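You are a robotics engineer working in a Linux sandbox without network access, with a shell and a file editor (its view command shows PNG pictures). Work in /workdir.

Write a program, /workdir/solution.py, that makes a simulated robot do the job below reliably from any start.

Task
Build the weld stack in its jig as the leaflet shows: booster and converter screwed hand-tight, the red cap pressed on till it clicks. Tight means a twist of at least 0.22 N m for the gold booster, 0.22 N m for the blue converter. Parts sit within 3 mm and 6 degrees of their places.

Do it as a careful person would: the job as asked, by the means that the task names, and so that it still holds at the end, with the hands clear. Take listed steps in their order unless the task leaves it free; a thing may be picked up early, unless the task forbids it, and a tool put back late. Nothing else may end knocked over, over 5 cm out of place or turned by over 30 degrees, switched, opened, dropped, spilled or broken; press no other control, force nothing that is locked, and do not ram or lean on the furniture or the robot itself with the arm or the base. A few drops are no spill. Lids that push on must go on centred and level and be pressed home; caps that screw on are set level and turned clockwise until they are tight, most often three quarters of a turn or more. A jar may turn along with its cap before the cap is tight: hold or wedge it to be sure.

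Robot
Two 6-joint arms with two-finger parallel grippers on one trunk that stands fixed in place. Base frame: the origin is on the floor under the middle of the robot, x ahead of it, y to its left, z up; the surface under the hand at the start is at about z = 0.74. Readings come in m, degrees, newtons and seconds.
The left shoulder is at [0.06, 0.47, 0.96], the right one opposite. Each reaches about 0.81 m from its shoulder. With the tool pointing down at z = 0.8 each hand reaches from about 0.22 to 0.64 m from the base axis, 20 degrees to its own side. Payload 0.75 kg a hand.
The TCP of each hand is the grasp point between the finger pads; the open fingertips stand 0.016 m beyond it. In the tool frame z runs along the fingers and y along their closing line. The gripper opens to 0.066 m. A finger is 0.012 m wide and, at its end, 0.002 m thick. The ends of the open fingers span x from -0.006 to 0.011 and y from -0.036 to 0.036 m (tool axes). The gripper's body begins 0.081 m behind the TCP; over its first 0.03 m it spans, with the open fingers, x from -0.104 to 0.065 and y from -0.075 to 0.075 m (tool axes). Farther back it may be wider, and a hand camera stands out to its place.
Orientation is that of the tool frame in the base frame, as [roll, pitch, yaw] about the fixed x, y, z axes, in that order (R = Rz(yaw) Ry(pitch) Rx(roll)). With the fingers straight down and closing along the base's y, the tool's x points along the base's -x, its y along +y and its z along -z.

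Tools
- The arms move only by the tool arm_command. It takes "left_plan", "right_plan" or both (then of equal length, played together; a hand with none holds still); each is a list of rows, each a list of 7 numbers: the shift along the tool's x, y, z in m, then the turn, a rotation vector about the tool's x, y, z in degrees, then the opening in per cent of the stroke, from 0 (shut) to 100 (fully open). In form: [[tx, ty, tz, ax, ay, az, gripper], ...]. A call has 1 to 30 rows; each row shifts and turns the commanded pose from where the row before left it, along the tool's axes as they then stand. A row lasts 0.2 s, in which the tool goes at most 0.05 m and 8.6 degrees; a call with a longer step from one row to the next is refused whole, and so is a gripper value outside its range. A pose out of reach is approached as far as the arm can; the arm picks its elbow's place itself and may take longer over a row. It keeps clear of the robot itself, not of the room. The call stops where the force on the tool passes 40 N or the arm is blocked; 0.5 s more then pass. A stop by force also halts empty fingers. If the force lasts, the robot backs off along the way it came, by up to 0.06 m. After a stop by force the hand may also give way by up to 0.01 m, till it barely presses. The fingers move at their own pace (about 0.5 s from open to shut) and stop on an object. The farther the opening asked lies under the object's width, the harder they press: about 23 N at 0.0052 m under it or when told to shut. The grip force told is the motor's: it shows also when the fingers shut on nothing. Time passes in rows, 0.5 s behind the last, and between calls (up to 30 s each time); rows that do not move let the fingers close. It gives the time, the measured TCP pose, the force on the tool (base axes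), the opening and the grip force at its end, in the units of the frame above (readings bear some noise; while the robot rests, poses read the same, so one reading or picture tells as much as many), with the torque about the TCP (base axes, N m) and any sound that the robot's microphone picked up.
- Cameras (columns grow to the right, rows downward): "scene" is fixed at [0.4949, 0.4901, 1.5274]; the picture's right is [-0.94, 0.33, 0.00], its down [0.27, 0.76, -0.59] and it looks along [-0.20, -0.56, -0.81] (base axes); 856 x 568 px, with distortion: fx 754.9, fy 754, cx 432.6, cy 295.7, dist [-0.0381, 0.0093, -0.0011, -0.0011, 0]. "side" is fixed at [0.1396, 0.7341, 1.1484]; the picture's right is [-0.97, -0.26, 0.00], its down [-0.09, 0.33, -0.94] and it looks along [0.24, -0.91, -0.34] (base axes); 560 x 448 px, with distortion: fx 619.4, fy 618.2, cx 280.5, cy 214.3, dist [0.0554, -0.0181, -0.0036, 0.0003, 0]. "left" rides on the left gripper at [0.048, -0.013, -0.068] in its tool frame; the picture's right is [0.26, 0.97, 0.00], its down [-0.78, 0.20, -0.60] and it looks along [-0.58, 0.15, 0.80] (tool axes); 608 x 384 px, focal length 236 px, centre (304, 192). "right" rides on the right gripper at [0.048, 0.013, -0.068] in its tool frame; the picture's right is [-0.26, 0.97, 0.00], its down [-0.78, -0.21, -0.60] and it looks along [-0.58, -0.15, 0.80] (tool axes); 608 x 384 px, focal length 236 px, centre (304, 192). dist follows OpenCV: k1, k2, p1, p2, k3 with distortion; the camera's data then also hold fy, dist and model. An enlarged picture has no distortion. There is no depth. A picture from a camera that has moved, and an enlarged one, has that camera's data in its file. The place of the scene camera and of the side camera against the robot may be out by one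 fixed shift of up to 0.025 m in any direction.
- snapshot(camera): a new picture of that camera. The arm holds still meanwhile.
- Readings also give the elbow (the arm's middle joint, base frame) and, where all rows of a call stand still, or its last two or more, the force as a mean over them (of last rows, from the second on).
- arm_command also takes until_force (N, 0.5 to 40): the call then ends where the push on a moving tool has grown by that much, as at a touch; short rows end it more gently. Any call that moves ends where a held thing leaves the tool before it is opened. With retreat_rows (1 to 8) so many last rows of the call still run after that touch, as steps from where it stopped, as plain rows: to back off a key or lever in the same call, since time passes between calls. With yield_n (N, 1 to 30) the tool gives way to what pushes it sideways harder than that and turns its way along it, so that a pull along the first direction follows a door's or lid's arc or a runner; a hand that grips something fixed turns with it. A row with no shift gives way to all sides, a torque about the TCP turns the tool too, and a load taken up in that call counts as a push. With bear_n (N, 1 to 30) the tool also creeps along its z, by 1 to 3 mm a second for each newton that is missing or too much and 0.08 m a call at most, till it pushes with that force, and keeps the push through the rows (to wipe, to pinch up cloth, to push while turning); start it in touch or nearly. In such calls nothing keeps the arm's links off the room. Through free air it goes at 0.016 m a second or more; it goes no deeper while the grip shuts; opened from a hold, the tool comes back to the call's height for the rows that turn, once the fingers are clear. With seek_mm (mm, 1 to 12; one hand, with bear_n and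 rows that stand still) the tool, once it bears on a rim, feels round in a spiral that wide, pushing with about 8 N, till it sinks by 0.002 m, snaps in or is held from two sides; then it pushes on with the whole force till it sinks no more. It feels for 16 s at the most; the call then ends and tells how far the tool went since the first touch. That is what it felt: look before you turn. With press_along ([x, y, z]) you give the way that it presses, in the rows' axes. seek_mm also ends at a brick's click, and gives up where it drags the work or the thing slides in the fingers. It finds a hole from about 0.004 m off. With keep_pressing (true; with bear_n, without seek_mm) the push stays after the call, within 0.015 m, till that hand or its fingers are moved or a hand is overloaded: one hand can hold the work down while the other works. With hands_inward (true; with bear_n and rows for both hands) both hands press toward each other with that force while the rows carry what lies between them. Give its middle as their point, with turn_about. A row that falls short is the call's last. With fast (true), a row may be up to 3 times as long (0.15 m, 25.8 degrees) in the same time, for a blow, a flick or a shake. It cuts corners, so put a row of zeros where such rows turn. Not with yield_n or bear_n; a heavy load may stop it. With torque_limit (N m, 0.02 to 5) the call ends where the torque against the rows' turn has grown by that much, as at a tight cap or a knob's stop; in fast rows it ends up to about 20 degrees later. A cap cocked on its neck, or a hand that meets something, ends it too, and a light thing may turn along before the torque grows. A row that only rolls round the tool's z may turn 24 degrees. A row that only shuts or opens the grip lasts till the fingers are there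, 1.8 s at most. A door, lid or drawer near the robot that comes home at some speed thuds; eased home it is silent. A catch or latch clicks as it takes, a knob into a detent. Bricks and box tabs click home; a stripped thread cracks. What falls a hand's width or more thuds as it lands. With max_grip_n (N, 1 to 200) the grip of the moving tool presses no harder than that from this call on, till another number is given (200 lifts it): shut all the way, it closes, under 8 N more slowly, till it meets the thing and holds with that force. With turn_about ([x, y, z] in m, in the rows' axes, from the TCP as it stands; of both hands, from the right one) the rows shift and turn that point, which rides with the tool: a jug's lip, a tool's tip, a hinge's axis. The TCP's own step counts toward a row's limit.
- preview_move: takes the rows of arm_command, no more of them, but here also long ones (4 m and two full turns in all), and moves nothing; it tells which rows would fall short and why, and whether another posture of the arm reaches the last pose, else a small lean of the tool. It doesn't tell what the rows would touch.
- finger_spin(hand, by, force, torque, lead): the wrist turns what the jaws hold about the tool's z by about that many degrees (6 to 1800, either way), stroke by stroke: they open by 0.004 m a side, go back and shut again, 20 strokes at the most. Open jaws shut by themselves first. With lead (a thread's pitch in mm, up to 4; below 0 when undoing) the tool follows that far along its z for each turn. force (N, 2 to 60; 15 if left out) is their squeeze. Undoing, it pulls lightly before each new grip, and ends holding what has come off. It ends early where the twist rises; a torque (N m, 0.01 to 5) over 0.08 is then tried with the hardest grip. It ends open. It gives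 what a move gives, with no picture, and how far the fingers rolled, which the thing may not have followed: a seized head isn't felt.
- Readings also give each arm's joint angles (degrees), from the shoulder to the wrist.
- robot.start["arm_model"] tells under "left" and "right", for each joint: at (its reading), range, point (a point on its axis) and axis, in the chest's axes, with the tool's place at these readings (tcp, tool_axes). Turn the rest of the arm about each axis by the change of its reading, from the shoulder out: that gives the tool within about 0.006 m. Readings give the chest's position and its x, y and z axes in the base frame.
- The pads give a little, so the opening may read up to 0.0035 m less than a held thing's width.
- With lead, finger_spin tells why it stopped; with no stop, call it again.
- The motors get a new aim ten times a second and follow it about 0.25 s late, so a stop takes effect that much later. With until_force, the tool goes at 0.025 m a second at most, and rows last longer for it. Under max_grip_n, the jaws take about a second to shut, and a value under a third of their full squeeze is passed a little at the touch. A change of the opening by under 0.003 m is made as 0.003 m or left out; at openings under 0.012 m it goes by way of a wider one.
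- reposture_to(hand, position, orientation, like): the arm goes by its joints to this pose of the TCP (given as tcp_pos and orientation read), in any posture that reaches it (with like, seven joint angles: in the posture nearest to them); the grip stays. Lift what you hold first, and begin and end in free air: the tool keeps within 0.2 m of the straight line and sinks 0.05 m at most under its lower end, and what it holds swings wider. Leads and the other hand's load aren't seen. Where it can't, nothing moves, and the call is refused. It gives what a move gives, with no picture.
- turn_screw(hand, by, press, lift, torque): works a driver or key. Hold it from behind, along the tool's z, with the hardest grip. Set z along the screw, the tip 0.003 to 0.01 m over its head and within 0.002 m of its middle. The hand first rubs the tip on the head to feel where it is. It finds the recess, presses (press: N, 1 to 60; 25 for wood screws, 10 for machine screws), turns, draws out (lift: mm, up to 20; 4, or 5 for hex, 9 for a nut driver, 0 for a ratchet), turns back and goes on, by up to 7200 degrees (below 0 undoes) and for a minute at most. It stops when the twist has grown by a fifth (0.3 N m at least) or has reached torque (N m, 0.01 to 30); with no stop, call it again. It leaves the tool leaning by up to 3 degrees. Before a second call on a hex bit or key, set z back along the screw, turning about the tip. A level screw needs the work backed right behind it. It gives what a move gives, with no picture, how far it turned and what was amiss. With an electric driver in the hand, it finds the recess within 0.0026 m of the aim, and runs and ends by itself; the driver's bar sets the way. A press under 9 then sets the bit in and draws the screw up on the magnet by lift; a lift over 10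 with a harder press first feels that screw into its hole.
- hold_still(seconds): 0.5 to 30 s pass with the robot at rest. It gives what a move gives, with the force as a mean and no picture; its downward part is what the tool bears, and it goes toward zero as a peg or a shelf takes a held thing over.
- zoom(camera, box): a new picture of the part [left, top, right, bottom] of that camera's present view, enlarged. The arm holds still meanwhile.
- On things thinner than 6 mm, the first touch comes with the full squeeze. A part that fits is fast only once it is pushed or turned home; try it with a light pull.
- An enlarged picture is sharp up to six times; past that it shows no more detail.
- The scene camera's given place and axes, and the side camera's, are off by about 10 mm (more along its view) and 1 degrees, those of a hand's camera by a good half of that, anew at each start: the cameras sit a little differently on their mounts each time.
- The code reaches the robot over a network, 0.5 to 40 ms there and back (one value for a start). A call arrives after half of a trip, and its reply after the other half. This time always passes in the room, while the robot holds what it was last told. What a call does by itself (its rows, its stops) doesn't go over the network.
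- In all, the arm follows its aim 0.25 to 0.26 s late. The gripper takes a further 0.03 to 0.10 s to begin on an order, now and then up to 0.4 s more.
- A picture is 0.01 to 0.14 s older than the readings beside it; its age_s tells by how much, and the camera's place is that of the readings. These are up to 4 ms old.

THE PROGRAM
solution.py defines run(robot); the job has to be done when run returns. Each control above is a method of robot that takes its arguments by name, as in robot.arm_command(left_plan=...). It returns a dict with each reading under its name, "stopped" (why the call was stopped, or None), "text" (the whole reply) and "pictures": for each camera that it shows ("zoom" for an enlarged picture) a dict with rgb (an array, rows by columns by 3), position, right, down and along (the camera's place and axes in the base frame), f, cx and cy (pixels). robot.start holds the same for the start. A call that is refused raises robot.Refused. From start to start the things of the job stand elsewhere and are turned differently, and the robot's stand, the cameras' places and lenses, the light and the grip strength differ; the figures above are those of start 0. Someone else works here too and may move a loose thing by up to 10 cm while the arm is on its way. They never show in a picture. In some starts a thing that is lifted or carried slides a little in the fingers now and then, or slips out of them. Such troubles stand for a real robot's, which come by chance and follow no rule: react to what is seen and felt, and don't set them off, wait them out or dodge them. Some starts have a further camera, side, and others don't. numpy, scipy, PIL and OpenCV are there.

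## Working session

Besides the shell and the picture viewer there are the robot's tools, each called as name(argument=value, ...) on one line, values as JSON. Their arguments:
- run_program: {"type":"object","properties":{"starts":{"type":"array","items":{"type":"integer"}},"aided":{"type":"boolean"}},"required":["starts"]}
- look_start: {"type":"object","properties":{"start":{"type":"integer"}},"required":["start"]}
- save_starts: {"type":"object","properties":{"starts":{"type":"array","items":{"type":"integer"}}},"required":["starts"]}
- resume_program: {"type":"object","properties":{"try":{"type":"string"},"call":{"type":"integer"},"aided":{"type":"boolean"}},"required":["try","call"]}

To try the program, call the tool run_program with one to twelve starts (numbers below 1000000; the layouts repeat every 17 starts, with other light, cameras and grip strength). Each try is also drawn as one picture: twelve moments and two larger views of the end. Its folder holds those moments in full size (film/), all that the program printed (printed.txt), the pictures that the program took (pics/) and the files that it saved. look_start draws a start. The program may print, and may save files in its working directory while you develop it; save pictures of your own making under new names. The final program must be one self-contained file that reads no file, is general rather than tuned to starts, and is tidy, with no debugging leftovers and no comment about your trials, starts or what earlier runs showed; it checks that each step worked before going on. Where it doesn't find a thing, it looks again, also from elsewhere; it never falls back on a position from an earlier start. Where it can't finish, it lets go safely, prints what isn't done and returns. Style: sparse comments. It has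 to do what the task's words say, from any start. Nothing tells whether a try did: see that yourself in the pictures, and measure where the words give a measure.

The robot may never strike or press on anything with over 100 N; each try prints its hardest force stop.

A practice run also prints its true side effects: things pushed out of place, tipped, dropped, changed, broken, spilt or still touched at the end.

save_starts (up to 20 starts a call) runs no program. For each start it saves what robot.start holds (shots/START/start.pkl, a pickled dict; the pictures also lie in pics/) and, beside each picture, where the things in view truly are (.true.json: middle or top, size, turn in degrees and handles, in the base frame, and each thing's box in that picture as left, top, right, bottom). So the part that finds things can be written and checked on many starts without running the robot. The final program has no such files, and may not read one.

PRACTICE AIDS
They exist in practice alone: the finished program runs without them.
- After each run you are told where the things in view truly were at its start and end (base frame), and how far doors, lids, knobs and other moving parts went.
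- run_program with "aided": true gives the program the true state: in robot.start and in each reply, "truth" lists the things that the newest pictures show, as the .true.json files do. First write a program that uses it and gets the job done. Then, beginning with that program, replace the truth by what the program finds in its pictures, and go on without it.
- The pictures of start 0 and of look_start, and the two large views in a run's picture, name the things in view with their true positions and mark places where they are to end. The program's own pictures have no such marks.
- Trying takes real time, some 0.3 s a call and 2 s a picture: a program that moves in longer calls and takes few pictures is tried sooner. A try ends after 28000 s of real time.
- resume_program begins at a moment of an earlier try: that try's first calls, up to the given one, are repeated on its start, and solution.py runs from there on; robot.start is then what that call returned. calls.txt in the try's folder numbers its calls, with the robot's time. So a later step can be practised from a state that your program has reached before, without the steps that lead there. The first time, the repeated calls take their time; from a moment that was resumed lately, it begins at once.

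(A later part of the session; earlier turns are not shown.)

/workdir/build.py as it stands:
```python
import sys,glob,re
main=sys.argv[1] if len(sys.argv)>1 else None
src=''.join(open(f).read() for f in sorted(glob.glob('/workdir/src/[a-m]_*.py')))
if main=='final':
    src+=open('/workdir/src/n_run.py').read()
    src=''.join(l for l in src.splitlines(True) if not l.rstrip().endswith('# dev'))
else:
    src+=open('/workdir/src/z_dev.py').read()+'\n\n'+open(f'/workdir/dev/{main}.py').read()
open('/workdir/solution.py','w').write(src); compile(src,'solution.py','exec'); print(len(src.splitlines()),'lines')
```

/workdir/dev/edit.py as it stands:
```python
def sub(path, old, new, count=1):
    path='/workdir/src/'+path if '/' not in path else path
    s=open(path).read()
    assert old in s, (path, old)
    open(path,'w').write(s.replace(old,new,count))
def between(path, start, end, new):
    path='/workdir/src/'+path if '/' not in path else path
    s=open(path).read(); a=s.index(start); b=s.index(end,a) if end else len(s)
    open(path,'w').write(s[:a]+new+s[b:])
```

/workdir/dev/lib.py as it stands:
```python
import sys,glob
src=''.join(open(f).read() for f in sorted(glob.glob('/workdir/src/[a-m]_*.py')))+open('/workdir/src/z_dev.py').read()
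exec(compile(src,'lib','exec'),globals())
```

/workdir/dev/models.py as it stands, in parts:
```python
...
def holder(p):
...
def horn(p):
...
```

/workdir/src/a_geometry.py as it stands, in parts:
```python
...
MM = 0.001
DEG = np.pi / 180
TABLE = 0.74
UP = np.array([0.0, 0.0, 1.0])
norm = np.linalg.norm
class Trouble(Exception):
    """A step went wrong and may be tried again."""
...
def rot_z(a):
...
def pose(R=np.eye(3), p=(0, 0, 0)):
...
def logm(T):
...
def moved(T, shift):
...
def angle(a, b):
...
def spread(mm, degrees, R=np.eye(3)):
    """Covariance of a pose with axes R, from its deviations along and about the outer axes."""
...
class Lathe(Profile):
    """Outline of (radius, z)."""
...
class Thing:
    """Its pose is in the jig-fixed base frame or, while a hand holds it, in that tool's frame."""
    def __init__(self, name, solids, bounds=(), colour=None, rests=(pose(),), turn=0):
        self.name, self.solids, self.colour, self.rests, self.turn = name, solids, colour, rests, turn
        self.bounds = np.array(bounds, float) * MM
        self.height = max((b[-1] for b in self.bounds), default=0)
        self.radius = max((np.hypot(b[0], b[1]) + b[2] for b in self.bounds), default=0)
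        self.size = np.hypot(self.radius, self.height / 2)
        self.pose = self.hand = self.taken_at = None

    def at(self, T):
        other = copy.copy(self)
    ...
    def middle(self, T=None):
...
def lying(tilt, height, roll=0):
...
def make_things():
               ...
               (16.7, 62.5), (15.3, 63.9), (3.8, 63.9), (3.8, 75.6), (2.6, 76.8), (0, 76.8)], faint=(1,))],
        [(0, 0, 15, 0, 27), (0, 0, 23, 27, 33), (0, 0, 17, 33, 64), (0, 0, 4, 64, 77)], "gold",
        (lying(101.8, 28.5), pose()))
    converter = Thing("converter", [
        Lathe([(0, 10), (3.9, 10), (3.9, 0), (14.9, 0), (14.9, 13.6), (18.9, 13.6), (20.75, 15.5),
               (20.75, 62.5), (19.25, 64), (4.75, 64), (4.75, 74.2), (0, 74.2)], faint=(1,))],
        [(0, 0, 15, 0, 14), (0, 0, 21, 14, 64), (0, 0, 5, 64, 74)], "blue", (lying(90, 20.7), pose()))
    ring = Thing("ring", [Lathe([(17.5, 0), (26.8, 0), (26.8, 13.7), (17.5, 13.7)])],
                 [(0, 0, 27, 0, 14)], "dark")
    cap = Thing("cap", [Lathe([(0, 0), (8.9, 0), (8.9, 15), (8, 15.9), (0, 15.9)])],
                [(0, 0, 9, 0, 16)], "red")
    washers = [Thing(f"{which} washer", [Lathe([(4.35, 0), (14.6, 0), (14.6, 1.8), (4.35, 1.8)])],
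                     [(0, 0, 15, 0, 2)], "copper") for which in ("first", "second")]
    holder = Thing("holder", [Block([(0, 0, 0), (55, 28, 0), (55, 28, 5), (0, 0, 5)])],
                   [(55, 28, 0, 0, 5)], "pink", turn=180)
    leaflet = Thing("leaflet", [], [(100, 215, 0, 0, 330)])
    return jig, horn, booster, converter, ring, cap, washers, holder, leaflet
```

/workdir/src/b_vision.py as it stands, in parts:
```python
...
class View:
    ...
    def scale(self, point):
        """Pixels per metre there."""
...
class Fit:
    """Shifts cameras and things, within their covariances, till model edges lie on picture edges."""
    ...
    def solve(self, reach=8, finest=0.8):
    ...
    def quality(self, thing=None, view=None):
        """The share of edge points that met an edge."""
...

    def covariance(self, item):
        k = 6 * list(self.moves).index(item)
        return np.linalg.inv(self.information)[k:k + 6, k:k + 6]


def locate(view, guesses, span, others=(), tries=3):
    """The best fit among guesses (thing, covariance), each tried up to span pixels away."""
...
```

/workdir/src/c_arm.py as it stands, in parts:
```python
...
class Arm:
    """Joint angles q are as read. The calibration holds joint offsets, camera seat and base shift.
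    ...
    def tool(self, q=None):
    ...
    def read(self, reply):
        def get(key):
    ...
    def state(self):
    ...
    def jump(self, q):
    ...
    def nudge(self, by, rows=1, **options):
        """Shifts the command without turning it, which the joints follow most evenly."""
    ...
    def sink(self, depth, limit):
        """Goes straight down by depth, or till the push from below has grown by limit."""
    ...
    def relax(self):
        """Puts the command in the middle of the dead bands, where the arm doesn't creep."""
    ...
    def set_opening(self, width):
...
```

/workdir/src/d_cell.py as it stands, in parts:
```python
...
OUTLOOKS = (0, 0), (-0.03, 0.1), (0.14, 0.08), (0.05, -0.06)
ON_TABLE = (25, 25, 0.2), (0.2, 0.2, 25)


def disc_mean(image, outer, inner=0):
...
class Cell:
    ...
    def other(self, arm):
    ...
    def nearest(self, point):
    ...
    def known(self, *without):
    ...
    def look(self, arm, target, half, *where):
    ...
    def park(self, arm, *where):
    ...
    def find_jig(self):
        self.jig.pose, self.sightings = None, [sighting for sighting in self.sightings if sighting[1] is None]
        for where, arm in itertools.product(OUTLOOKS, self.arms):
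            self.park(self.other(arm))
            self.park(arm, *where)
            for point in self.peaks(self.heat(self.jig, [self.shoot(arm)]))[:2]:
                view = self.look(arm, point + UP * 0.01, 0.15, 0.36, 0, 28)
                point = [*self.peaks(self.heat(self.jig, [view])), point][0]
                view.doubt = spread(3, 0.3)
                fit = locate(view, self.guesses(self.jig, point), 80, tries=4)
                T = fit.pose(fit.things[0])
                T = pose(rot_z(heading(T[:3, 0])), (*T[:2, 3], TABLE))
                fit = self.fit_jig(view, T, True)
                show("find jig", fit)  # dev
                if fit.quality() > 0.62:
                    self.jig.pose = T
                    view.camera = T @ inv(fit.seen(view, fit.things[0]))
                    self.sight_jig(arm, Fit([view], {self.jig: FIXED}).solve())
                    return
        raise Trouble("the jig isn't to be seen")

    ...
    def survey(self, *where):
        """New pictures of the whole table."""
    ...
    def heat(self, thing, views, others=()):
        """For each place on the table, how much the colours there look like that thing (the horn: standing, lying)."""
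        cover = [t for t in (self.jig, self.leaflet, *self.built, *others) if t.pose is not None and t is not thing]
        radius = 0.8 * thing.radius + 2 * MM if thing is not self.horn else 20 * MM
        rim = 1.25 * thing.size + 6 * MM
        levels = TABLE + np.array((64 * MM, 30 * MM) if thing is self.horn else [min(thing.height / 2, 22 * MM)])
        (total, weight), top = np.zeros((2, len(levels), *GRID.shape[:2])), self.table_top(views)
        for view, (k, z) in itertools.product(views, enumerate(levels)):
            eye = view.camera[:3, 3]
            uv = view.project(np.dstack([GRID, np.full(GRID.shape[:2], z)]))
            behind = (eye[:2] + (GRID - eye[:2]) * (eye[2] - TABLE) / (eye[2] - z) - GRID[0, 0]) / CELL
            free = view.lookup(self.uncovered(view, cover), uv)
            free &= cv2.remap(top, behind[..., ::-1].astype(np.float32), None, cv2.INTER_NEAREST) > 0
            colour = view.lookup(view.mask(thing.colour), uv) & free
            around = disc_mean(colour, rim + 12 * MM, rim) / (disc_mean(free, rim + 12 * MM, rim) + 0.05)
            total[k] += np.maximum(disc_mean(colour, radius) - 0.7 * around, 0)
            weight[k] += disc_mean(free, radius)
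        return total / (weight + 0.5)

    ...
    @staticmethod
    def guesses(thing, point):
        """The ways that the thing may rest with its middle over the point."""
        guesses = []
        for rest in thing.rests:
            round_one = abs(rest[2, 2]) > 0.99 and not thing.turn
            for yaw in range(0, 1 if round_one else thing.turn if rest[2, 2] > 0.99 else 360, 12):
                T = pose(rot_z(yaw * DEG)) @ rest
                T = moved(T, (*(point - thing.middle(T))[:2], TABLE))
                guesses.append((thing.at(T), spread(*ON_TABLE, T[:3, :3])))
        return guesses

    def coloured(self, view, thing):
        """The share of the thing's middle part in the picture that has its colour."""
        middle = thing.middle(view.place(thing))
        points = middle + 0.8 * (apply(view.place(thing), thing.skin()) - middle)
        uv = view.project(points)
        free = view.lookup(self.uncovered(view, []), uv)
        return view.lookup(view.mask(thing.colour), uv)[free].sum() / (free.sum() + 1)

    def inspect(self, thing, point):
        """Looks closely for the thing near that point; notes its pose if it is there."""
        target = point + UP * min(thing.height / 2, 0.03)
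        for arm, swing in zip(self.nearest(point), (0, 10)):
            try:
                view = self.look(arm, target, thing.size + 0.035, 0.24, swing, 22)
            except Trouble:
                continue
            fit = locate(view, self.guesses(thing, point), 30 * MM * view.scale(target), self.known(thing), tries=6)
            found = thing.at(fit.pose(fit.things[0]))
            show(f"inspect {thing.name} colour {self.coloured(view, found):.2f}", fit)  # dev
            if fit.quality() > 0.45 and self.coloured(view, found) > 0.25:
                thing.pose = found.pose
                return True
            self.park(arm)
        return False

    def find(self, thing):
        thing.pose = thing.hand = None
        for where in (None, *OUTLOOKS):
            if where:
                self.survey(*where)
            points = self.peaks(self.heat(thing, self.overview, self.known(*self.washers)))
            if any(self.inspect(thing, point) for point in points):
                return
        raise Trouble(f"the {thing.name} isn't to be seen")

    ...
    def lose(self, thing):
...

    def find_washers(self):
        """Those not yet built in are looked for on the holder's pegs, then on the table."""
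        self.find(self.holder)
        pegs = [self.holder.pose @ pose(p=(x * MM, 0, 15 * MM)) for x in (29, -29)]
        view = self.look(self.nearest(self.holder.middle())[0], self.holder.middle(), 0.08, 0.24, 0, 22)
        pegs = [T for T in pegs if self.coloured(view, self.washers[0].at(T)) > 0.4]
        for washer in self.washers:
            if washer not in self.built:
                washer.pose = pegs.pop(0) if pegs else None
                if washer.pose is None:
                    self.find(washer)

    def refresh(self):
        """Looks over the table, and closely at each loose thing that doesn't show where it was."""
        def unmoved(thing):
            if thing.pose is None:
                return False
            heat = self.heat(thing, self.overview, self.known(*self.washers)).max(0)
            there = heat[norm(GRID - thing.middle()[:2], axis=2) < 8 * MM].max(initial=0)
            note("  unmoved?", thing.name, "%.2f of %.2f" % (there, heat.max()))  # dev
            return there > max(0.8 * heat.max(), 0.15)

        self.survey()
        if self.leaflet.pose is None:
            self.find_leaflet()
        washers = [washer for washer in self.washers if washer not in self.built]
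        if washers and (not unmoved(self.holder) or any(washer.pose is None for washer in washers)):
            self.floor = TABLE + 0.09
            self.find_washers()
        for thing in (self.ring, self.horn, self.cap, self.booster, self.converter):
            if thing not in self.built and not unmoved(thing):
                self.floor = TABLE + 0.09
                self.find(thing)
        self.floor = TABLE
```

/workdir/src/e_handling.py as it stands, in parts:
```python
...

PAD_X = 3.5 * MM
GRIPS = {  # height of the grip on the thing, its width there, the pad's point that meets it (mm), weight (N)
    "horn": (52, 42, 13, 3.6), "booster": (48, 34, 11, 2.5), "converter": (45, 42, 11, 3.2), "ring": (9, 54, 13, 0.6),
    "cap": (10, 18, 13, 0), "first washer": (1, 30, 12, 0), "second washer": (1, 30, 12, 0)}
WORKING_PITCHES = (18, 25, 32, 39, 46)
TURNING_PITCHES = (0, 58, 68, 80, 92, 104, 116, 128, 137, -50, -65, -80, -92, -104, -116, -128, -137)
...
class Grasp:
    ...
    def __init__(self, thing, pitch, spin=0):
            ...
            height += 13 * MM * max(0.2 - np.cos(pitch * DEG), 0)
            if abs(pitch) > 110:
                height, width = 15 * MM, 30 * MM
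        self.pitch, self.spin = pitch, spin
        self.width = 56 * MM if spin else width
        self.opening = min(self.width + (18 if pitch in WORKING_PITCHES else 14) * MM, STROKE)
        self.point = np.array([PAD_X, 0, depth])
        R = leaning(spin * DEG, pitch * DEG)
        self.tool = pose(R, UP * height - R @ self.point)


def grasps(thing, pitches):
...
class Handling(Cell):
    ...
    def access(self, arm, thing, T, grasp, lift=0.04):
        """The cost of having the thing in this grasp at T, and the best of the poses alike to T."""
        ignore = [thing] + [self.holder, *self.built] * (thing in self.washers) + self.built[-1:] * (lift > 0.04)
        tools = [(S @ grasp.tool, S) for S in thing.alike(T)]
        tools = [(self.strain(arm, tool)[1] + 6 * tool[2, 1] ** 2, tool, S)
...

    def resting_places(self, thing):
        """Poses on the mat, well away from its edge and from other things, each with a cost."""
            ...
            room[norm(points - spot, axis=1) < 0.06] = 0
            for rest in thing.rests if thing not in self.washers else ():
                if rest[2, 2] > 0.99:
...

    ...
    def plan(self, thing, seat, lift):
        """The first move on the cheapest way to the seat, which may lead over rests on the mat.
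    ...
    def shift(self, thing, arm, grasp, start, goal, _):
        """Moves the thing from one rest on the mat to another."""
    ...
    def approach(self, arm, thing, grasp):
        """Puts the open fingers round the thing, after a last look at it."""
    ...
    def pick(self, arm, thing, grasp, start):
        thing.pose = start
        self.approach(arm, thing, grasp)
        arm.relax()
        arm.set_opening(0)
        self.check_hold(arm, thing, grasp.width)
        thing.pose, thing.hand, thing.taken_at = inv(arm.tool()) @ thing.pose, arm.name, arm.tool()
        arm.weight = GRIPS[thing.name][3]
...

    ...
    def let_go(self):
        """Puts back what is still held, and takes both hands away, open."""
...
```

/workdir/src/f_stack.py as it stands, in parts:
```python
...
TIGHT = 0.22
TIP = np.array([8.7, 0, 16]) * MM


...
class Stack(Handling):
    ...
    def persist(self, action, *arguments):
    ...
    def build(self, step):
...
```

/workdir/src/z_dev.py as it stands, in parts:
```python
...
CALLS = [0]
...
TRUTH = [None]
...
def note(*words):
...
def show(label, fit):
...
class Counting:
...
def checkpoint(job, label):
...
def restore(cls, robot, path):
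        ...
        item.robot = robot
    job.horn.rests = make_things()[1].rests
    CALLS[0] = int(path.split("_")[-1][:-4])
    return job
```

run_program(starts=[79,80,81,82,83,85,86,87,88,89,90,91])

```text
start 79: the program ran to its end; ended at 1797 s after 1501 calls; force stops 0; side effects: none; picture: runs/049_start79/film.png
truly, at the start (base frame, m): silver horn middle [0.466, 0.306, 0.778], turned -34.0 degrees; copper washer middle [0.626, 0.204, 0.756], turned -98.0 degrees; black mounting ring middle [0.304, 0.096, 0.747], turned 81.0 degrees; copper washer middle [0.617, 0.146, 0.756], turned -98.0 degrees; gold booster middle [0.495, -0.149, 0.761], turned 66.0 degrees; blue converter middle [0.315, -0.129, 0.761], turned -177.0 degrees; red dust cap middle [0.427, -0.11, 0.748], turned -177.0 degrees; leaflet middle [0.683, -0.117, 0.873], turned -91.0 degrees
truly, at the end (base frame, m): silver horn middle [0.465, -0.009, 0.788], turned -90.0 degrees; copper washer middle [0.465, -0.009, 0.815], turned -110.0 degrees; black mounting ring middle [0.466, -0.009, 0.856], turned 146.0 degrees; copper washer middle [0.466, -0.009, 0.88], turned -109.0 degrees; gold booster middle [0.465, -0.009, 0.854], turned -67.0 degrees; blue converter middle [0.465, -0.009, 0.918], turned -168.0 degrees; red dust cap middle [0.466, -0.009, 0.953], turned -136.0 degrees
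Trouble: the ring isn't where it was
The stack is built.

start 80: the program ran to its end; ended at 1903 s after 1631 calls; force stops 0; side effects: none; picture: runs/049_start80/film.png
truly, at the start (base frame, m): silver horn middle [0.433, 0.172, 0.778], turned -100.0 degrees; copper washer middle [0.548, 0.132, 0.756], turned -87.0 degrees; black mounting ring middle [0.312, 0.062, 0.747], turned -103.0 degrees; copper washer middle [0.552, 0.074, 0.756], turned -87.0 degrees; gold booster middle [0.55, -0.057, 0.761], turned -38.0 degrees; blue converter middle [0.521, -0.208, 0.761], turned -55.0 degrees; red dust cap middle [0.466, -0.288, 0.748], turned 125.0 degrees; washer holder middle [0.55, 0.103, 0.749], turned -87.0 degrees; leaflet middle [0.719, -0.047, 0.873], turned -88.0 degrees
truly, at the end (base frame, m): silver horn middle [0.465, -0.01, 0.788], turned -91.0 degrees; copper washer middle [0.466, -0.01, 0.815], turned -100.0 degrees; black mounting ring middle [0.465, -0.01, 0.856], turned -52.0 degrees; copper washer middle [0.465, -0.009, 0.88], turned -104.0 degrees; gold booster middle [0.465, -0.01, 0.854], turned 170.0 degrees; blue converter middle [0.465, -0.01, 0.918], turned -75.0 degrees; red dust cap middle [0.465, -0.01, 0.953], turned 70.0 degrees
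Trouble: the converter isn't where it was
The stack is built.

start 81: the program ran to its end; ended at 1742 s after 1486 calls; force stops 0; side effects: none; picture: runs/049_start81/film.png
truly, at the start (base frame, m): silver horn middle [0.348, 0.033, 0.778], turned 169.0 degrees; copper washer middle [0.441, 0.171, 0.756], turned -90.0 degrees; black mounting ring middle [0.574, -0.037, 0.747], turned -54.0 degrees; copper washer middle [0.441, 0.113, 0.756], turned -90.0 degrees; gold booster middle [0.307, -0.188, 0.761], turned 88.0 degrees; blue converter middle [0.393, -0.161, 0.761], turned 161.0 degrees; red dust cap middle [0.556, -0.127, 0.748], turned 26.0 degrees; washer holder middle [0.441, 0.142, 0.749], turned -90.0 degrees
truly, at the end (base frame, m): silver horn middle [0.465, -0.11, 0.788], turned 90.0 degrees; copper washer middle [0.466, -0.11, 0.815], turned -40.0 degrees; black mounting ring middle [0.465, -0.109, 0.856], turned -63.0 degrees; copper washer middle [0.466, -0.11, 0.88], turned -168.0 degrees; gold booster middle [0.465, -0.11, 0.854], turned 178.0 degrees; blue converter middle [0.465, -0.11, 0.918], turned -71.0 degrees; red dust cap middle [0.465, -0.11, 0.953], turned 22.0 degrees
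The stack is built.

start 82: the program ran to its end; ended at 1150 s after 1045 calls; force stops 0; side effects: none; picture: runs/049_start82/film.png
truly, at the start (base frame, m): silver horn middle [0.33, -0.057, 0.778], turned 50.0 degrees; copper washer middle [0.465, 0.253, 0.756], turned -126.0 degrees; black mounting ring middle [0.335, 0.049, 0.747], turned 98.0 degrees; copper washer middle [0.431, 0.206, 0.756], turned -126.0 degrees; gold booster middle [0.289, -0.282, 0.761], turned -139.0 degrees; blue converter middle [0.575, -0.101, 0.761], turned -95.0 degrees; red dust cap middle [0.557, 0.096, 0.748], turned -77.0 degrees; washer holder middle [0.448, 0.23, 0.749], turned -126.0 degrees; leaflet middle [0.734, -0.01, 0.873], turned -90.0 degrees
truly, at the end (base frame, m): silver horn middle [0.465, -0.01, 0.789], turned 90.0 degrees; copper washer middle [0.515, 0.049, 0.748], turned 81.0 degrees; black mounting ring middle [0.335, 0.049, 0.747], turned 98.0 degrees; copper washer middle [0.431, 0.206, 0.756], turned -127.0 degrees; gold booster middle [0.289, -0.282, 0.761], turned -139.0 degrees; blue converter middle [0.575, -0.101, 0.761], turned -95.0 degrees; red dust cap middle [0.557, 0.096, 0.748], turned -77.0 degrees
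Trouble: the left arm was stopped: stopped (left hand): the held thing left the tool; the commanded pose is now the measured one
Trouble: the second washer isn't to be seen
Trouble: the second washer isn't to be seen
Trouble: the second washer isn't to be seen
Trouble: the second washer isn't to be seen
Trouble: the second washer isn't to be seen
Trouble: the second washer isn't to be seen
Trouble: the second washer isn't to be seen
Not done: first washer, booster, ring, second washer, converter, cap

start 83: the program ran to its end; ended at 1611 s after 1359 calls; force stops 0; side effects: none; picture: runs/049_start83/film.png
truly, at the start (base frame, m): silver horn middle [0.36, 0.105, 0.778], turned 164.0 degrees; copper washer middle [0.56, 0.158, 0.756], turned -97.0 degrees; black mounting ring middle [0.387, 0.221, 0.747], turned 178.0 degrees; copper washer middle [0.553, 0.101, 0.756], turned -97.0 degrees; gold booster middle [0.385, -0.385, 0.761], turned -118.0 degrees; blue converter middle [0.608, -0.141, 0.761], turned 36.0 degrees; red dust cap middle [0.484, -0.353, 0.748], turned 85.0 degrees; washer holder middle [0.557, 0.129, 0.749], turned -97.0 degrees
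truly, at the end (base frame, m): silver horn middle [0.515, -0.06, 0.788], turned 89.0 degrees; copper washer middle [0.514, -0.06, 0.815], turned -154.0 degrees; black mounting ring middle [0.515, -0.06, 0.856], turned 177.0 degrees; copper washer middle [0.515, -0.06, 0.88], turned -149.0 degrees; gold booster middle [0.515, -0.06, 0.854], turned -140.0 degrees; blue converter middle [0.515, -0.06, 0.918], turned -171.0 degrees; red dust cap middle [0.515, -0.06, 0.953], turned -177.0 degrees
The stack is built.

start 85: the program ran to its end; ended at 1625 s after 1349 calls; force stops 0; side effects: none; picture: runs/049_start85/film.png
truly, at the start (base frame, m): silver horn middle [0.361, 0.04, 0.778], turned 89.0 degrees; copper washer middle [0.545, 0.14, 0.756], turned -84.0 degrees; black mounting ring middle [0.323, 0.185, 0.747], turned 24.0 degrees; copper washer middle [0.551, 0.082, 0.756], turned -84.0 degrees; gold booster middle [0.548, -0.131, 0.761], turned -93.0 degrees; blue converter middle [0.45, -0.147, 0.761], turned 111.0 degrees; red dust cap middle [0.361, -0.085, 0.748], turned 89.0 degrees; washer holder middle [0.548, 0.111, 0.749], turned -84.0 degrees
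truly, at the end (base frame, m): silver horn middle [0.465, -0.009, 0.788], turned 89.0 degrees; copper washer middle [0.465, -0.009, 0.815], turned -82.0 degrees; black mounting ring middle [0.465, -0.01, 0.856], turned 103.0 degrees; copper washer middle [0.465, -0.009, 0.88], turned -113.0 degrees; gold booster middle [0.465, -0.009, 0.854], turned -175.0 degrees; blue converter middle [0.465, -0.009, 0.918], turned -128.0 degrees; red dust cap middle [0.465, -0.009, 0.953], turned 134.0 degrees
The stack is built.

start 86: the program ran to its end; ended at 1875 s after 1577 calls; force stops 0; side effects: none; picture: runs/049_start86/film.png
truly, at the start (base frame, m): silver horn middle [0.443, 0.291, 0.778], turned 54.0 degrees; copper washer middle [0.536, 0.268, 0.756], turned -88.0 degrees; black mounting ring middle [0.406, -0.009, 0.747], turned -139.0 degrees; copper washer middle [0.538, 0.21, 0.756], turned -88.0 degrees; gold booster middle [0.503, -0.21, 0.761], turned -4.0 degrees; blue converter middle [0.575, 0.137, 0.761], turned 62.0 degrees; red dust cap middle [0.455, -0.106, 0.748], turned -8.0 degrees
truly, at the end (base frame, m): silver horn middle [0.515, -0.01, 0.788], turned 89.0 degrees; copper washer middle [0.516, -0.01, 0.815], turned -67.0 degrees; black mounting ring middle [0.515, -0.009, 0.856], turned 174.0 degrees; copper washer middle [0.514, -0.01, 0.88], turned -81.0 degrees; gold booster middle [0.515, -0.01, 0.854], turned 161.0 degrees; blue converter middle [0.515, -0.01, 0.918], turned -38.0 degrees; red dust cap middle [0.515, -0.01, 0.953], turned -49.0 degrees
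The stack is built.

start 87: the program ran to its end; ended at 1873 s after 1556 calls; force stops 0; side effects: none; picture: runs/049_start87/film.png
truly, at the start (base frame, m): silver horn middle [0.416, 0.075, 0.778], turned 109.0 degrees; copper washer middle [0.504, 0.105, 0.756], turned -86.0 degrees; black mounting ring middle [0.374, -0.221, 0.747], turned -81.0 degrees; copper washer middle [0.508, 0.047, 0.756], turned -86.0 degrees; gold booster middle [0.331, 0.079, 0.761], turned -19.0 degrees; blue converter middle [0.373, -0.09, 0.761], turned -54.0 degrees; red dust cap middle [0.485, -0.277, 0.748], turned 32.0 degrees; washer holder middle [0.506, 0.076, 0.749], turned -86.0 degrees; leaflet middle [0.724, -0.139, 0.873], turned -93.0 degrees
truly, at the end (base frame, m): silver horn middle [0.465, -0.11, 0.788], turned 89.0 degrees; copper washer middle [0.465, -0.109, 0.815], turned -72.0 degrees; black mounting ring middle [0.465, -0.11, 0.856], turned -163.0 degrees; copper washer middle [0.465, -0.11, 0.88], turned -80.0 degrees; gold booster middle [0.465, -0.11, 0.854], turned 48.0 degrees; blue converter middle [0.465, -0.11, 0.918], turned -92.0 degrees; red dust cap middle [0.465, -0.11, 0.953], turned -12.0 degrees
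The stack is built.

start 88: the program ran to its end; ended at 1829 s after 1596 calls; force stops 0; side effects: none; picture: runs/049_start88/film.png
truly, at the start (base frame, m): silver horn middle [0.584, -0.058, 0.778], turned -91.0 degrees; copper washer middle [0.477, 0.273, 0.756], turned -110.0 degrees; black mounting ring middle [0.338, 0.213, 0.747], turned 124.0 degrees; copper washer middle [0.456, 0.219, 0.756], turned -110.0 degrees; gold booster middle [0.352, -0.142, 0.761], turned -53.0 degrees; blue converter middle [0.499, -0.2, 0.761], turned 19.0 degrees; red dust cap middle [0.302, -0.235, 0.748], turned -47.0 degrees; washer holder middle [0.467, 0.246, 0.749], turned -110.0 degrees; leaflet middle [0.726, -0.034, 0.873], turned -92.0 degrees
truly, at the end (base frame, m): silver horn middle [0.465, -0.01, 0.788], turned -91.0 degrees; copper washer middle [0.465, -0.01, 0.815], turned -81.0 degrees; black mounting ring middle [0.465, -0.01, 0.856], turned -156.0 degrees; copper washer middle [0.465, -0.01, 0.88], turned -83.0 degrees; gold booster middle [0.465, -0.01, 0.854], turned -180.0 degrees; blue converter middle [0.465, -0.01, 0.918], turned 174.0 degrees; red dust cap middle [0.465, -0.01, 0.953], turned -145.0 degrees
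The stack is built.

start 89: the program ran to its end; ended at 1740 s after 1467 calls; force stops 0; side effects: none; picture: runs/049_start89/film.png
truly, at the start (base frame, m): silver horn middle [0.352, 0.149, 0.778], turned 86.0 degrees; copper washer middle [0.493, 0.271, 0.756], turned -123.0 degrees; black mounting ring middle [0.344, 0.336, 0.747], turned -3.0 degrees; copper washer middle [0.462, 0.222, 0.756], turned -123.0 degrees; gold booster middle [0.586, 0.131, 0.761], turned -3.0 degrees; blue converter middle [0.506, -0.244, 0.761], turned 43.0 degrees; red dust cap middle [0.38, -0.088, 0.748], turned -142.0 degrees; washer holder middle [0.478, 0.246, 0.749], turned -123.0 degrees; leaflet middle [0.74, 0.025, 0.873], turned -88.0 degrees
truly, at the end (base frame, m): silver horn middle [0.515, 0.04, 0.788], turned 89.0 degrees; copper washer middle [0.515, 0.04, 0.815], turned 155.0 degrees; black mounting ring middle [0.514, 0.04, 0.856], turned -111.0 degrees; copper washer middle [0.515, 0.041, 0.88], turned 157.0 degrees; gold booster middle [0.515, 0.04, 0.854], turned 115.0 degrees; blue converter middle [0.515, 0.04, 0.918], turned -163.0 degrees; red dust cap middle [0.515, 0.04, 0.953], turned -152.0 degrees
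Trouble: the ring isn't where it was
The stack is built.

start 90: the program ran to its end; ended at 1832 s after 1519 calls; force stops 0; side effects: none; picture: runs/049_start90/film.png
truly, at the start (base frame, m): silver horn middle [0.295, -0.012, 0.778], turned -139.0 degrees; copper washer middle [0.496, 0.23, 0.756], turned -121.0 degrees; black mounting ring middle [0.375, 0.271, 0.747], turned 139.0 degrees; copper washer middle [0.466, 0.18, 0.756], turned -121.0 degrees; gold booster middle [0.36, -0.202, 0.761], turned 35.0 degrees; blue converter middle [0.295, -0.139, 0.761], turned -174.0 degrees; red dust cap middle [0.513, -0.11, 0.748], turned 55.0 degrees; washer holder middle [0.481, 0.205, 0.749], turned -121.0 degrees; leaflet middle [0.669, -0.029, 0.873], turned -89.0 degrees
truly, at the end (base frame, m): silver horn middle [0.415, -0.009, 0.788], turned -90.0 degrees; copper washer middle [0.415, -0.01, 0.815], turned 179.0 degrees; black mounting ring middle [0.416, -0.009, 0.856], turned -169.0 degrees; copper washer middle [0.415, -0.009, 0.88], turned 179.0 degrees; gold booster middle [0.416, -0.009, 0.854], turned -105.0 degrees; blue converter middle [0.416, -0.009, 0.918], turned 177.0 degrees; red dust cap middle [0.416, -0.009, 0.953], turned 63.0 degrees
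The stack is built.

start 91: the program ran to its end; ended at 1824 s after 1557 calls; force stops 0; side effects: none; picture: runs/049_start91/film.png
truly, at the start (base frame, m): silver horn middle [0.417, 0.245, 0.778], turned 98.0 degrees; copper washer middle [0.536, 0.244, 0.756], turned -88.0 degrees; black mounting ring middle [0.341, 0.138, 0.747], turned 149.0 degrees; copper washer middle [0.538, 0.186, 0.756], turned -88.0 degrees; gold booster middle [0.54, 0.005, 0.761], turned 23.0 degrees; blue converter middle [0.323, -0.061, 0.761], turned 42.0 degrees; red dust cap middle [0.536, -0.309, 0.748], turned 108.0 degrees; washer holder middle [0.537, 0.215, 0.749], turned -88.0 degrees; leaflet middle [0.704, -0.027, 0.873], turned -87.0 degrees
truly, at the end (base frame, m): silver horn middle [0.465, -0.009, 0.788], turned 89.0 degrees; copper washer middle [0.465, -0.01, 0.815], turned -81.0 degrees; black mounting ring middle [0.465, -0.01, 0.856], turned -146.0 degrees; copper washer middle [0.465, -0.009, 0.88], turned -95.0 degrees; gold booster middle [0.465, -0.009, 0.854], turned -120.0 degrees; blue converter middle [0.465, -0.009, 0.918], turned -171.0 degrees; red dust cap middle [0.465, -0.009, 0.953], turned -176.0 degrees
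The stack is built.
```

View /workdir/runs/049_start82/film.png

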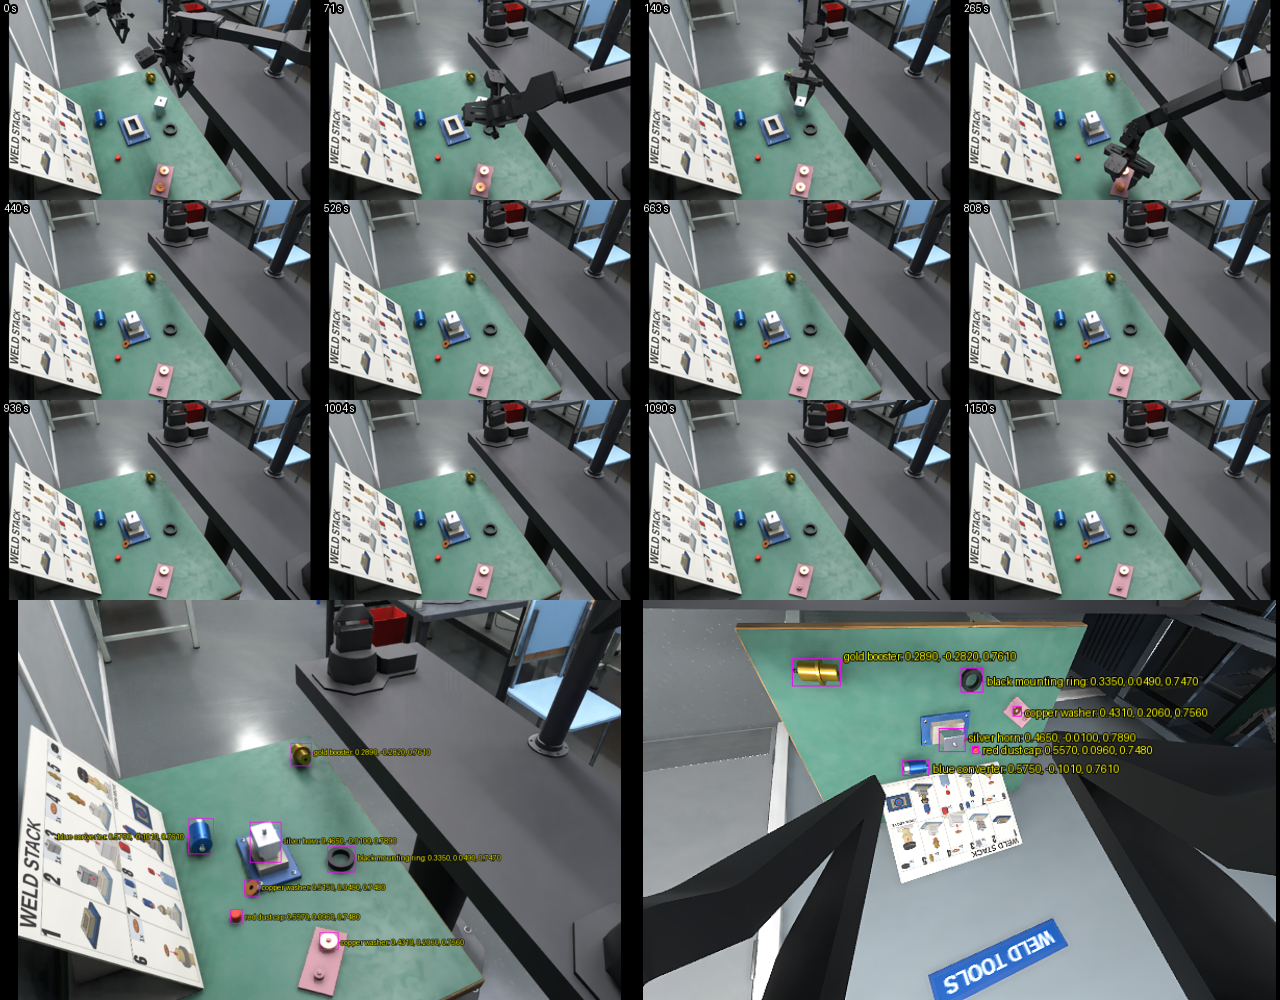

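```bash
cd /workdir && cp solution.py solution_049.py; cp -r src src_bak_049; grep -n -i -E "left the|stop|thud" runs/049_start82/calls.txt | head -3; awk '{print $1,$2,$4}' runs/049_start82/calls.txt | sed -n 225,275p | tr '\n' ';'
```

```text
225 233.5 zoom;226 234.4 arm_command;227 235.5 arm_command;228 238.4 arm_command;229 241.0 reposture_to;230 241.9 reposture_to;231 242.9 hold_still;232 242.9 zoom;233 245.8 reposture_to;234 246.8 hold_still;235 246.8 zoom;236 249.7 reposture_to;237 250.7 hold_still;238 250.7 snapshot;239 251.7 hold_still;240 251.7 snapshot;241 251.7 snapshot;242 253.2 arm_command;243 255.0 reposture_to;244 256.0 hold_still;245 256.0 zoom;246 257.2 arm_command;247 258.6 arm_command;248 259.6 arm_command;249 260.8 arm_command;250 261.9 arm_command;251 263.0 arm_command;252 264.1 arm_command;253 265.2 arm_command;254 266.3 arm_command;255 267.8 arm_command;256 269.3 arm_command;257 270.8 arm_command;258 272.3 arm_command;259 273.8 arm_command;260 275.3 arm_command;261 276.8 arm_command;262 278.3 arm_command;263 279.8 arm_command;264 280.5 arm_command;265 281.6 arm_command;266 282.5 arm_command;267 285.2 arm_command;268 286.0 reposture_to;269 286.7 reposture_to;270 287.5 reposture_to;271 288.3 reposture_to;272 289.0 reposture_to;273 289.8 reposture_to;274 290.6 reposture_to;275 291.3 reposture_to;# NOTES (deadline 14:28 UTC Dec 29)
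```

```bash
cd /workdir
python3 - <<'E'
exec(open('dev/edit.py').read())
# shapes
sub('a_geometry.py','''[(0, 0, 27, 0, 14)], "dark")''','''[(0, 0, 27, 0, 14)], "dark", (pose(), lying(90, 26.8)))''')
sub('a_geometry.py','''    cap = Thing("cap", [Lathe([(0, 0), (8.9, 0), (8.9, 15), (8, 15.9), (0, 15.9)])],
                [(0, 0, 9, 0, 16)], "red")''','''    cap = Thing("cap", [Lathe([(0, 10), (4.9, 10), (4.9, 0), (8.9, 0), (8.9, 15), (8, 15.9), (0, 15.9)], faint=(1,))],
                [(0, 0, 9, 0, 16)], "red", (pose(), lying(90, 8.9), lying(180, 15.9)))''')
sub('a_geometry.py','''[(55, 28, 0, 0, 5)], "pink"''','''[(55, 28, 0, 0, 5), (29, 0, 7, 5, 22)], "pink"''')
sub('a_geometry.py','''        self.pose = self.hand = self.taken_at = None
''','''        self.pose = self.hand = self.taken_at = None
        self.pegged = False
''')
sub('b_vision.py','''    def covariance(self, item):''','''    def merit(self):
        """For comparing poses: edges met count for it; edges missed and shifts of the cameras count against it."""
        shifts = sum(logm(self.moves[view]) @ np.linalg.solve(view.doubt, logm(self.moves[view])) for view in self.views)
        return sum((1.5 * weights - 0.5).sum() for weights in self.found.values()) - 0.2 * shifts

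    def covariance(self, item):''')
sub('d_cell.py','''ON_TABLE = (25, 25, 0.2), (0.2, 0.2, 25)
''','''ON_TABLE = (25, 25, 0.2), (0.2, 0.2, 25)
ASKEW = (25, 25, 8), (10, 10, 25)
''')
sub('d_cell.py','''locate(view, self.guesses(self.jig, point), 80, tries=4)''','''locate(view, self.guesses(self.jig, point, pose(), ON_TABLE), 80, tries=4)''')
between('d_cell.py','    def guesses(thing, point):','    def coloured','''    def guesses(thing, point, rest, freedom):
        """The ways that the thing may be turned in this rest, with its middle over the point."""
        yaws = range(0, thing.turn or 1 if abs(rest[2, 2]) > 0.99 else 360, 12)
        poses = [pose(rot_z(yaw * DEG)) @ rest for yaw in yaws]
        return [(thing.at(moved(T, (*(point - thing.middle(T))[:2], TABLE))), spread(*freedom, T[:3, :3])) for T in poses]

''')
between('d_cell.py','    def inspect(self','    def find(self','''    def identify(self, thing, point, views):
        """The best fit of the thing near that point, resting on the table or propped up on something."""
        def fitted(view, rest, freedom):
            fit = locate(view, self.guesses(thing, point, rest, freedom), 30 * MM * view.scale(point), others, tries=4)
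            T = fit.pose(fit.things[0])
            fit = Fit(views, {thing.at(T): spread(*freedom, T[:3, :3])}, others).solve(12)
            note("  fitted", "%.0f" % (np.arccos(rest[2, 2]) / DEG), freedom is ASKEW, "%.0f %.2f" % (fit.merit(), fit.quality()), thing.middle(fit.pose(fit.things[0])), "%.0f" % (angle(UP, fit.pose(fit.things[0])[:3, 2]) / DEG))  # dev
            return fit.merit() * (0.88 if freedom is ASKEW else 1), fit

        others = self.known(thing)
        leaning = [lying(tilt, thing.radius / MM * np.sin(tilt * DEG)) for tilt in (22, 45) if thing.height < 15 * MM]
        rests = [*itertools.product(thing.rests, (ON_TABLE, ASKEW)), *itertools.product(leaning, [ASKEW])]
        return max((fitted(view, *rest) for view in views for rest in rests), key=lambda option: option[0])[1]

    def inspect(self, thing, point):
        """Looks closely, from two sides, for the thing near that point; notes its pose if it is there."""
        target = point + UP * min(thing.height / 2, 0.03)
        for arm in self.nearest(point):
            try:
                views = [self.look(arm, target, thing.size + 0.035, 0.22, swing, 25) for swing in (-30, 30)]
            except Trouble:
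                continue
            keep(self, thing, point, views)  # dev
            fit = self.identify(thing, point, views)
            found = thing.at(fit.pose(fit.things[0]))
            colour = max(self.coloured(view, found) for view in views)
            show(f"inspect {thing.name} colour {colour:.2f} at {found.middle().round(3)} tilt {angle(UP, found.pose[:3, 2]) / DEG:.0f}", fit)  # dev
            apart = all(norm(other.middle() - found.middle()) > 6 * MM for other in self.known(thing) if other.colour == thing.colour)
            if fit.quality() > 0.45 and colour > 0.25 and apart:
                thing.pose = found.pose
                return True
            self.park(arm)
        return False

''')
sub('d_cell.py','''        cover = [t for t in (self.jig, self.leaflet, *self.built, *others) if t.pose is not None and t is not thing]
''','''        beneath = (self.jig, self.holder) if thing.size < 20 * MM else self.washers
        cover = [t for t in (self.jig, self.leaflet, *others) if t.pose is not None and t not in (thing, *beneath)]
''')
sub('d_cell.py','self.heat(thing, self.overview, self.known(*self.washers))','self.heat(thing, self.overview, self.known())',2)
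between('d_cell.py','    def find_washers(self','    def refresh(self','''    def find_washers(self, washers):
        """They are looked for on the holder's pegs, then on the table."""
        def carries(peg):
            washer = washers[0].at(peg)
            fit = locate(view, [(washer, spread(1, 0.3))], 3 * MM * view.scale(washer.middle()))
            show(f"peg colour {self.coloured(view, washer):.2f}", fit)  # dev
            return fit.quality() > 0.45 and self.coloured(view, washer) > 0.3

        for washer in washers:
            self.lose(washer)
        self.find(self.holder)
        view = self.look(self.nearest(self.holder.middle())[0], self.holder.middle(), 0.08, 0.24, 0, 22)
        pegs = list(filter(carries, [self.holder.pose @ pose(p=(x * MM, 0, 15 * MM)) for x in (29, -29)]))
        for washer in washers[::-1]:
            washer.pegged = bool(pegs)
            if pegs:
                washer.pose = pegs.pop()
            else:
                self.find(washer)

''')
sub('d_cell.py','self.find_washers()','self.find_washers(washers)')
# grasps
sub('e_handling.py','''PAD_X = 3.5 * MM
''','''PAD_X = 3.5 * MM
TIP = np.array([8.7, 0, 16]) * MM
''')
sub('f_stack.py','''TIP = np.array([8.7, 0, 16]) * MM
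''','')
sub('e_handling.py','''WORKING_PITCHES =''','''FOOT_GRIPS = {"booster": (15, 30), "cap": (5, 18)}
WORKING_PITCHES =''')
sub('e_handling.py','''            if abs(pitch) > 110:
                height, width = 15 * MM, 30 * MM
''','''        if abs(pitch) > 110 and thing.name in FOOT_GRIPS:
            height, width = np.array(FOOT_GRIPS[thing.name]) * MM
''')
sub('e_handling.py','''        self.point = np.array([PAD_X, 0, depth])
''','''        self.point = np.array([PAD_X, 0, depth])
        self.by_touch = thing.height < 3 * MM and not thing.pegged
        if self.by_touch:  # the tips come down on what a fallen washer lies on
            self.point, height = TIP, 2.5 * MM
''')
sub('e_handling.py','''        ignore = [thing] + [self.holder, *self.built] * (thing in self.washers) + self.built[-1:] * (lift > 0.04)
''','''        ignore = [thing] + [self.holder] * thing.pegged
        if lift > 0.04:
            ignore += self.built if thing in self.washers else self.built[-1:]
''')
sub('e_handling.py','''        self.approach(arm, thing, grasp)
        arm.relax()
''','''        self.approach(arm, thing, grasp)
        if grasp.by_touch:
            arm.sink(7 * MM, 3)
        arm.relax()
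''')
s=open('src/z_dev.py').read()
s=s.replace('''    job.horn.rests = make_things()[1].rests
''','''    fresh = make_things()
    for new in [*fresh[:6], *fresh[6], *fresh[7:]]:
        for old in [*job.things, job.leaflet]:
            if old.name == new.name:
                new.__dict__.update({k: v for k, v in old.__dict__.items() if k in ("pose", "hand", "taken_at", "pegged")})
                old.__dict__.update(new.__dict__)
''')
s+='''

KEEP = [False]


def keep(job, thing, point, views):
    if KEEP[0]:
        sys.modules["weld"] = type(sys)("weld")
        for cls in (Arm, Thing, Lathe, Block, Wire, Hull, View):
            cls.__module__ = "weld"
            setattr(sys.modules["weld"], cls.__name__, cls)
        slim = [copy.copy(v) for v in views]
        for v in slim:
            v.image = v.masks = v.grain = None
        pickle.dump((thing.name, point, slim, {t.name: t.pose for t in job.known(thing)}, TRUTH[0]), open(f"insp_{CALLS[0]}.pkl", "wb"))
'''
open('src/z_dev.py','w').write(s)
E
grep -n "holder.height\|holder.middle\|\.height" src/[a-f]*.py | cut -c1-170
```

```text
src/a_geometry.py:225:        self.height = max((b[-1] for b in self.bounds), default=0)
src/a_geometry.py:227:        self.size = np.hypot(self.radius, self.height / 2)
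src/a_geometry.py:237:        return apply(self.pose if T is None else T, UP * self.height / 2)
src/d_cell.py:315:        levels = TABLE + np.array((64 * MM, 30 * MM) if thing is self.horn else [min(thing.height / 2, 22 * MM)])
src/d_cell.py:364:        leaning = [lying(tilt, thing.radius / MM * np.sin(tilt * DEG)) for tilt in (22, 45) if thing.height < 15 * MM]
src/d_cell.py:370:        target = point + UP * min(thing.height / 2, 0.03)
src/d_cell.py:437:        view = self.look(self.nearest(self.holder.middle())[0], self.holder.middle(), 0.08, 0.24, 0, 22)
src/e_handling.py:21:        if thing.height > 0.05:
src/e_handling.py:31:        self.by_touch = thing.height < 3 * MM and not thing.pegged
src/e_handling.py:225:        return self.shoot(arm, apply(holder.tool() @ thing.pose, UP * (thing.height / 2 - 15 * MM)), thing.size + 0.025)
src/f_stack.py:14:        self.height, self.gate, self.loose = height * MM, gate * MM, loose * MM
src/f_stack.py:18:        return pose(self.base.pose[:3, :3] if self.thing.turn else np.eye(3), apply(self.base.pose, UP * self.height))
src/f_stack.py:74:            stack[thing] = thing.at(moved(stack[step.base].pose, UP * step.height))
src/f_stack.py:201:        top, R = apply(step.thing.pose, UP * step.thing.height), (T @ grasp.tool)[:3, :3]
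```

```bash
cd /workdir && python3 - <<'E'
exec(open('dev/edit.py').read())
sub('e_handling.py','for rest in thing.rests if thing not in self.washers else ():','for rest in () if thing.pegged else thing.rests:')
E
cat > dev/inject.py <<'E'
DROPS={}
def inject(job,seed):
    rng=np.random.default_rng(seed); jump=Arm.jump; state={'left':None}
    def dropping(arm,q):
        held=job.held(arm)
        if held and DROPS.get(held[0].name,0)>0:
            if state['left'] is None: state['left']=rng.integers(0,5)
            state['left']-=1
            if state['left']<0:
                state['left']=None; DROPS[held[0].name]-=1
                way=(arm.tool(q)-arm.tool())[:3,3]*rng.uniform(0,1)
                arm.grip=100; arm.nudge(way/3,3); arm.set_opening(0)
                raise Trouble(f'INJECTED drop of {held[0].name}')
        jump(arm,q)
    Arm.jump=dropping
def seed_of(robot): return int(abs(robot.start['pictures']['scene']['position'][0])*1e6)
E
cat > dev/drop_main.py <<'E'
def run(robot):
    t0=time.process_time(); KEEP[0]=True
    job=Stack(Counting(robot)); inject(job,seed_of(robot))
    job.persist(job.calibrate); job.done=0; checkpoint(job,'calibrated')
    steps=job.steps()
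    try:
        job.build(steps[0]); job.done=2; checkpoint(job,'horn')
    except Trouble: return print('RESULT no horn')
    def cap():
        for _ in range(5):
            job.refresh()
            seat=min(((c,T) for c,T in job.resting_places(job.cap) if T[2,2]>.99 and .33<T[0,3]<.5 and .1<abs(T[1,3])<.3),key=lambda o:o[0])[1]
            move=job.plan(job.cap,seat,0.04)
            if not move: raise Trouble('no plan')
            job.shift(job.cap,*move)
            if move[-1]: return
    def few(action,*a):
        for again in range(5):
            try:
                if again: job.let_go()
                action(*a); return 'ok'
            except Trouble as e: note('TROUBLE',e)
        job.let_go(); return 'FAILED'
    DROPS.update({'first washer':2,'cap':2})
    print('washer',few(job.place,steps[1])); job.built+=job.washers
    job.washers[1].pose=None; job.things.remove(job.washers[1]); job.built.pop(); job.washers.pop()
    print('cap',few(cap))
    job.persist(job.withdraw); job.survey()
    print('cpu %.0f'%(time.process_time()-t0))
E
cat dev/inject.py dev/drop_main.py > dev/drop.py; python3 build.py drop
```

```text
1981 lines
```

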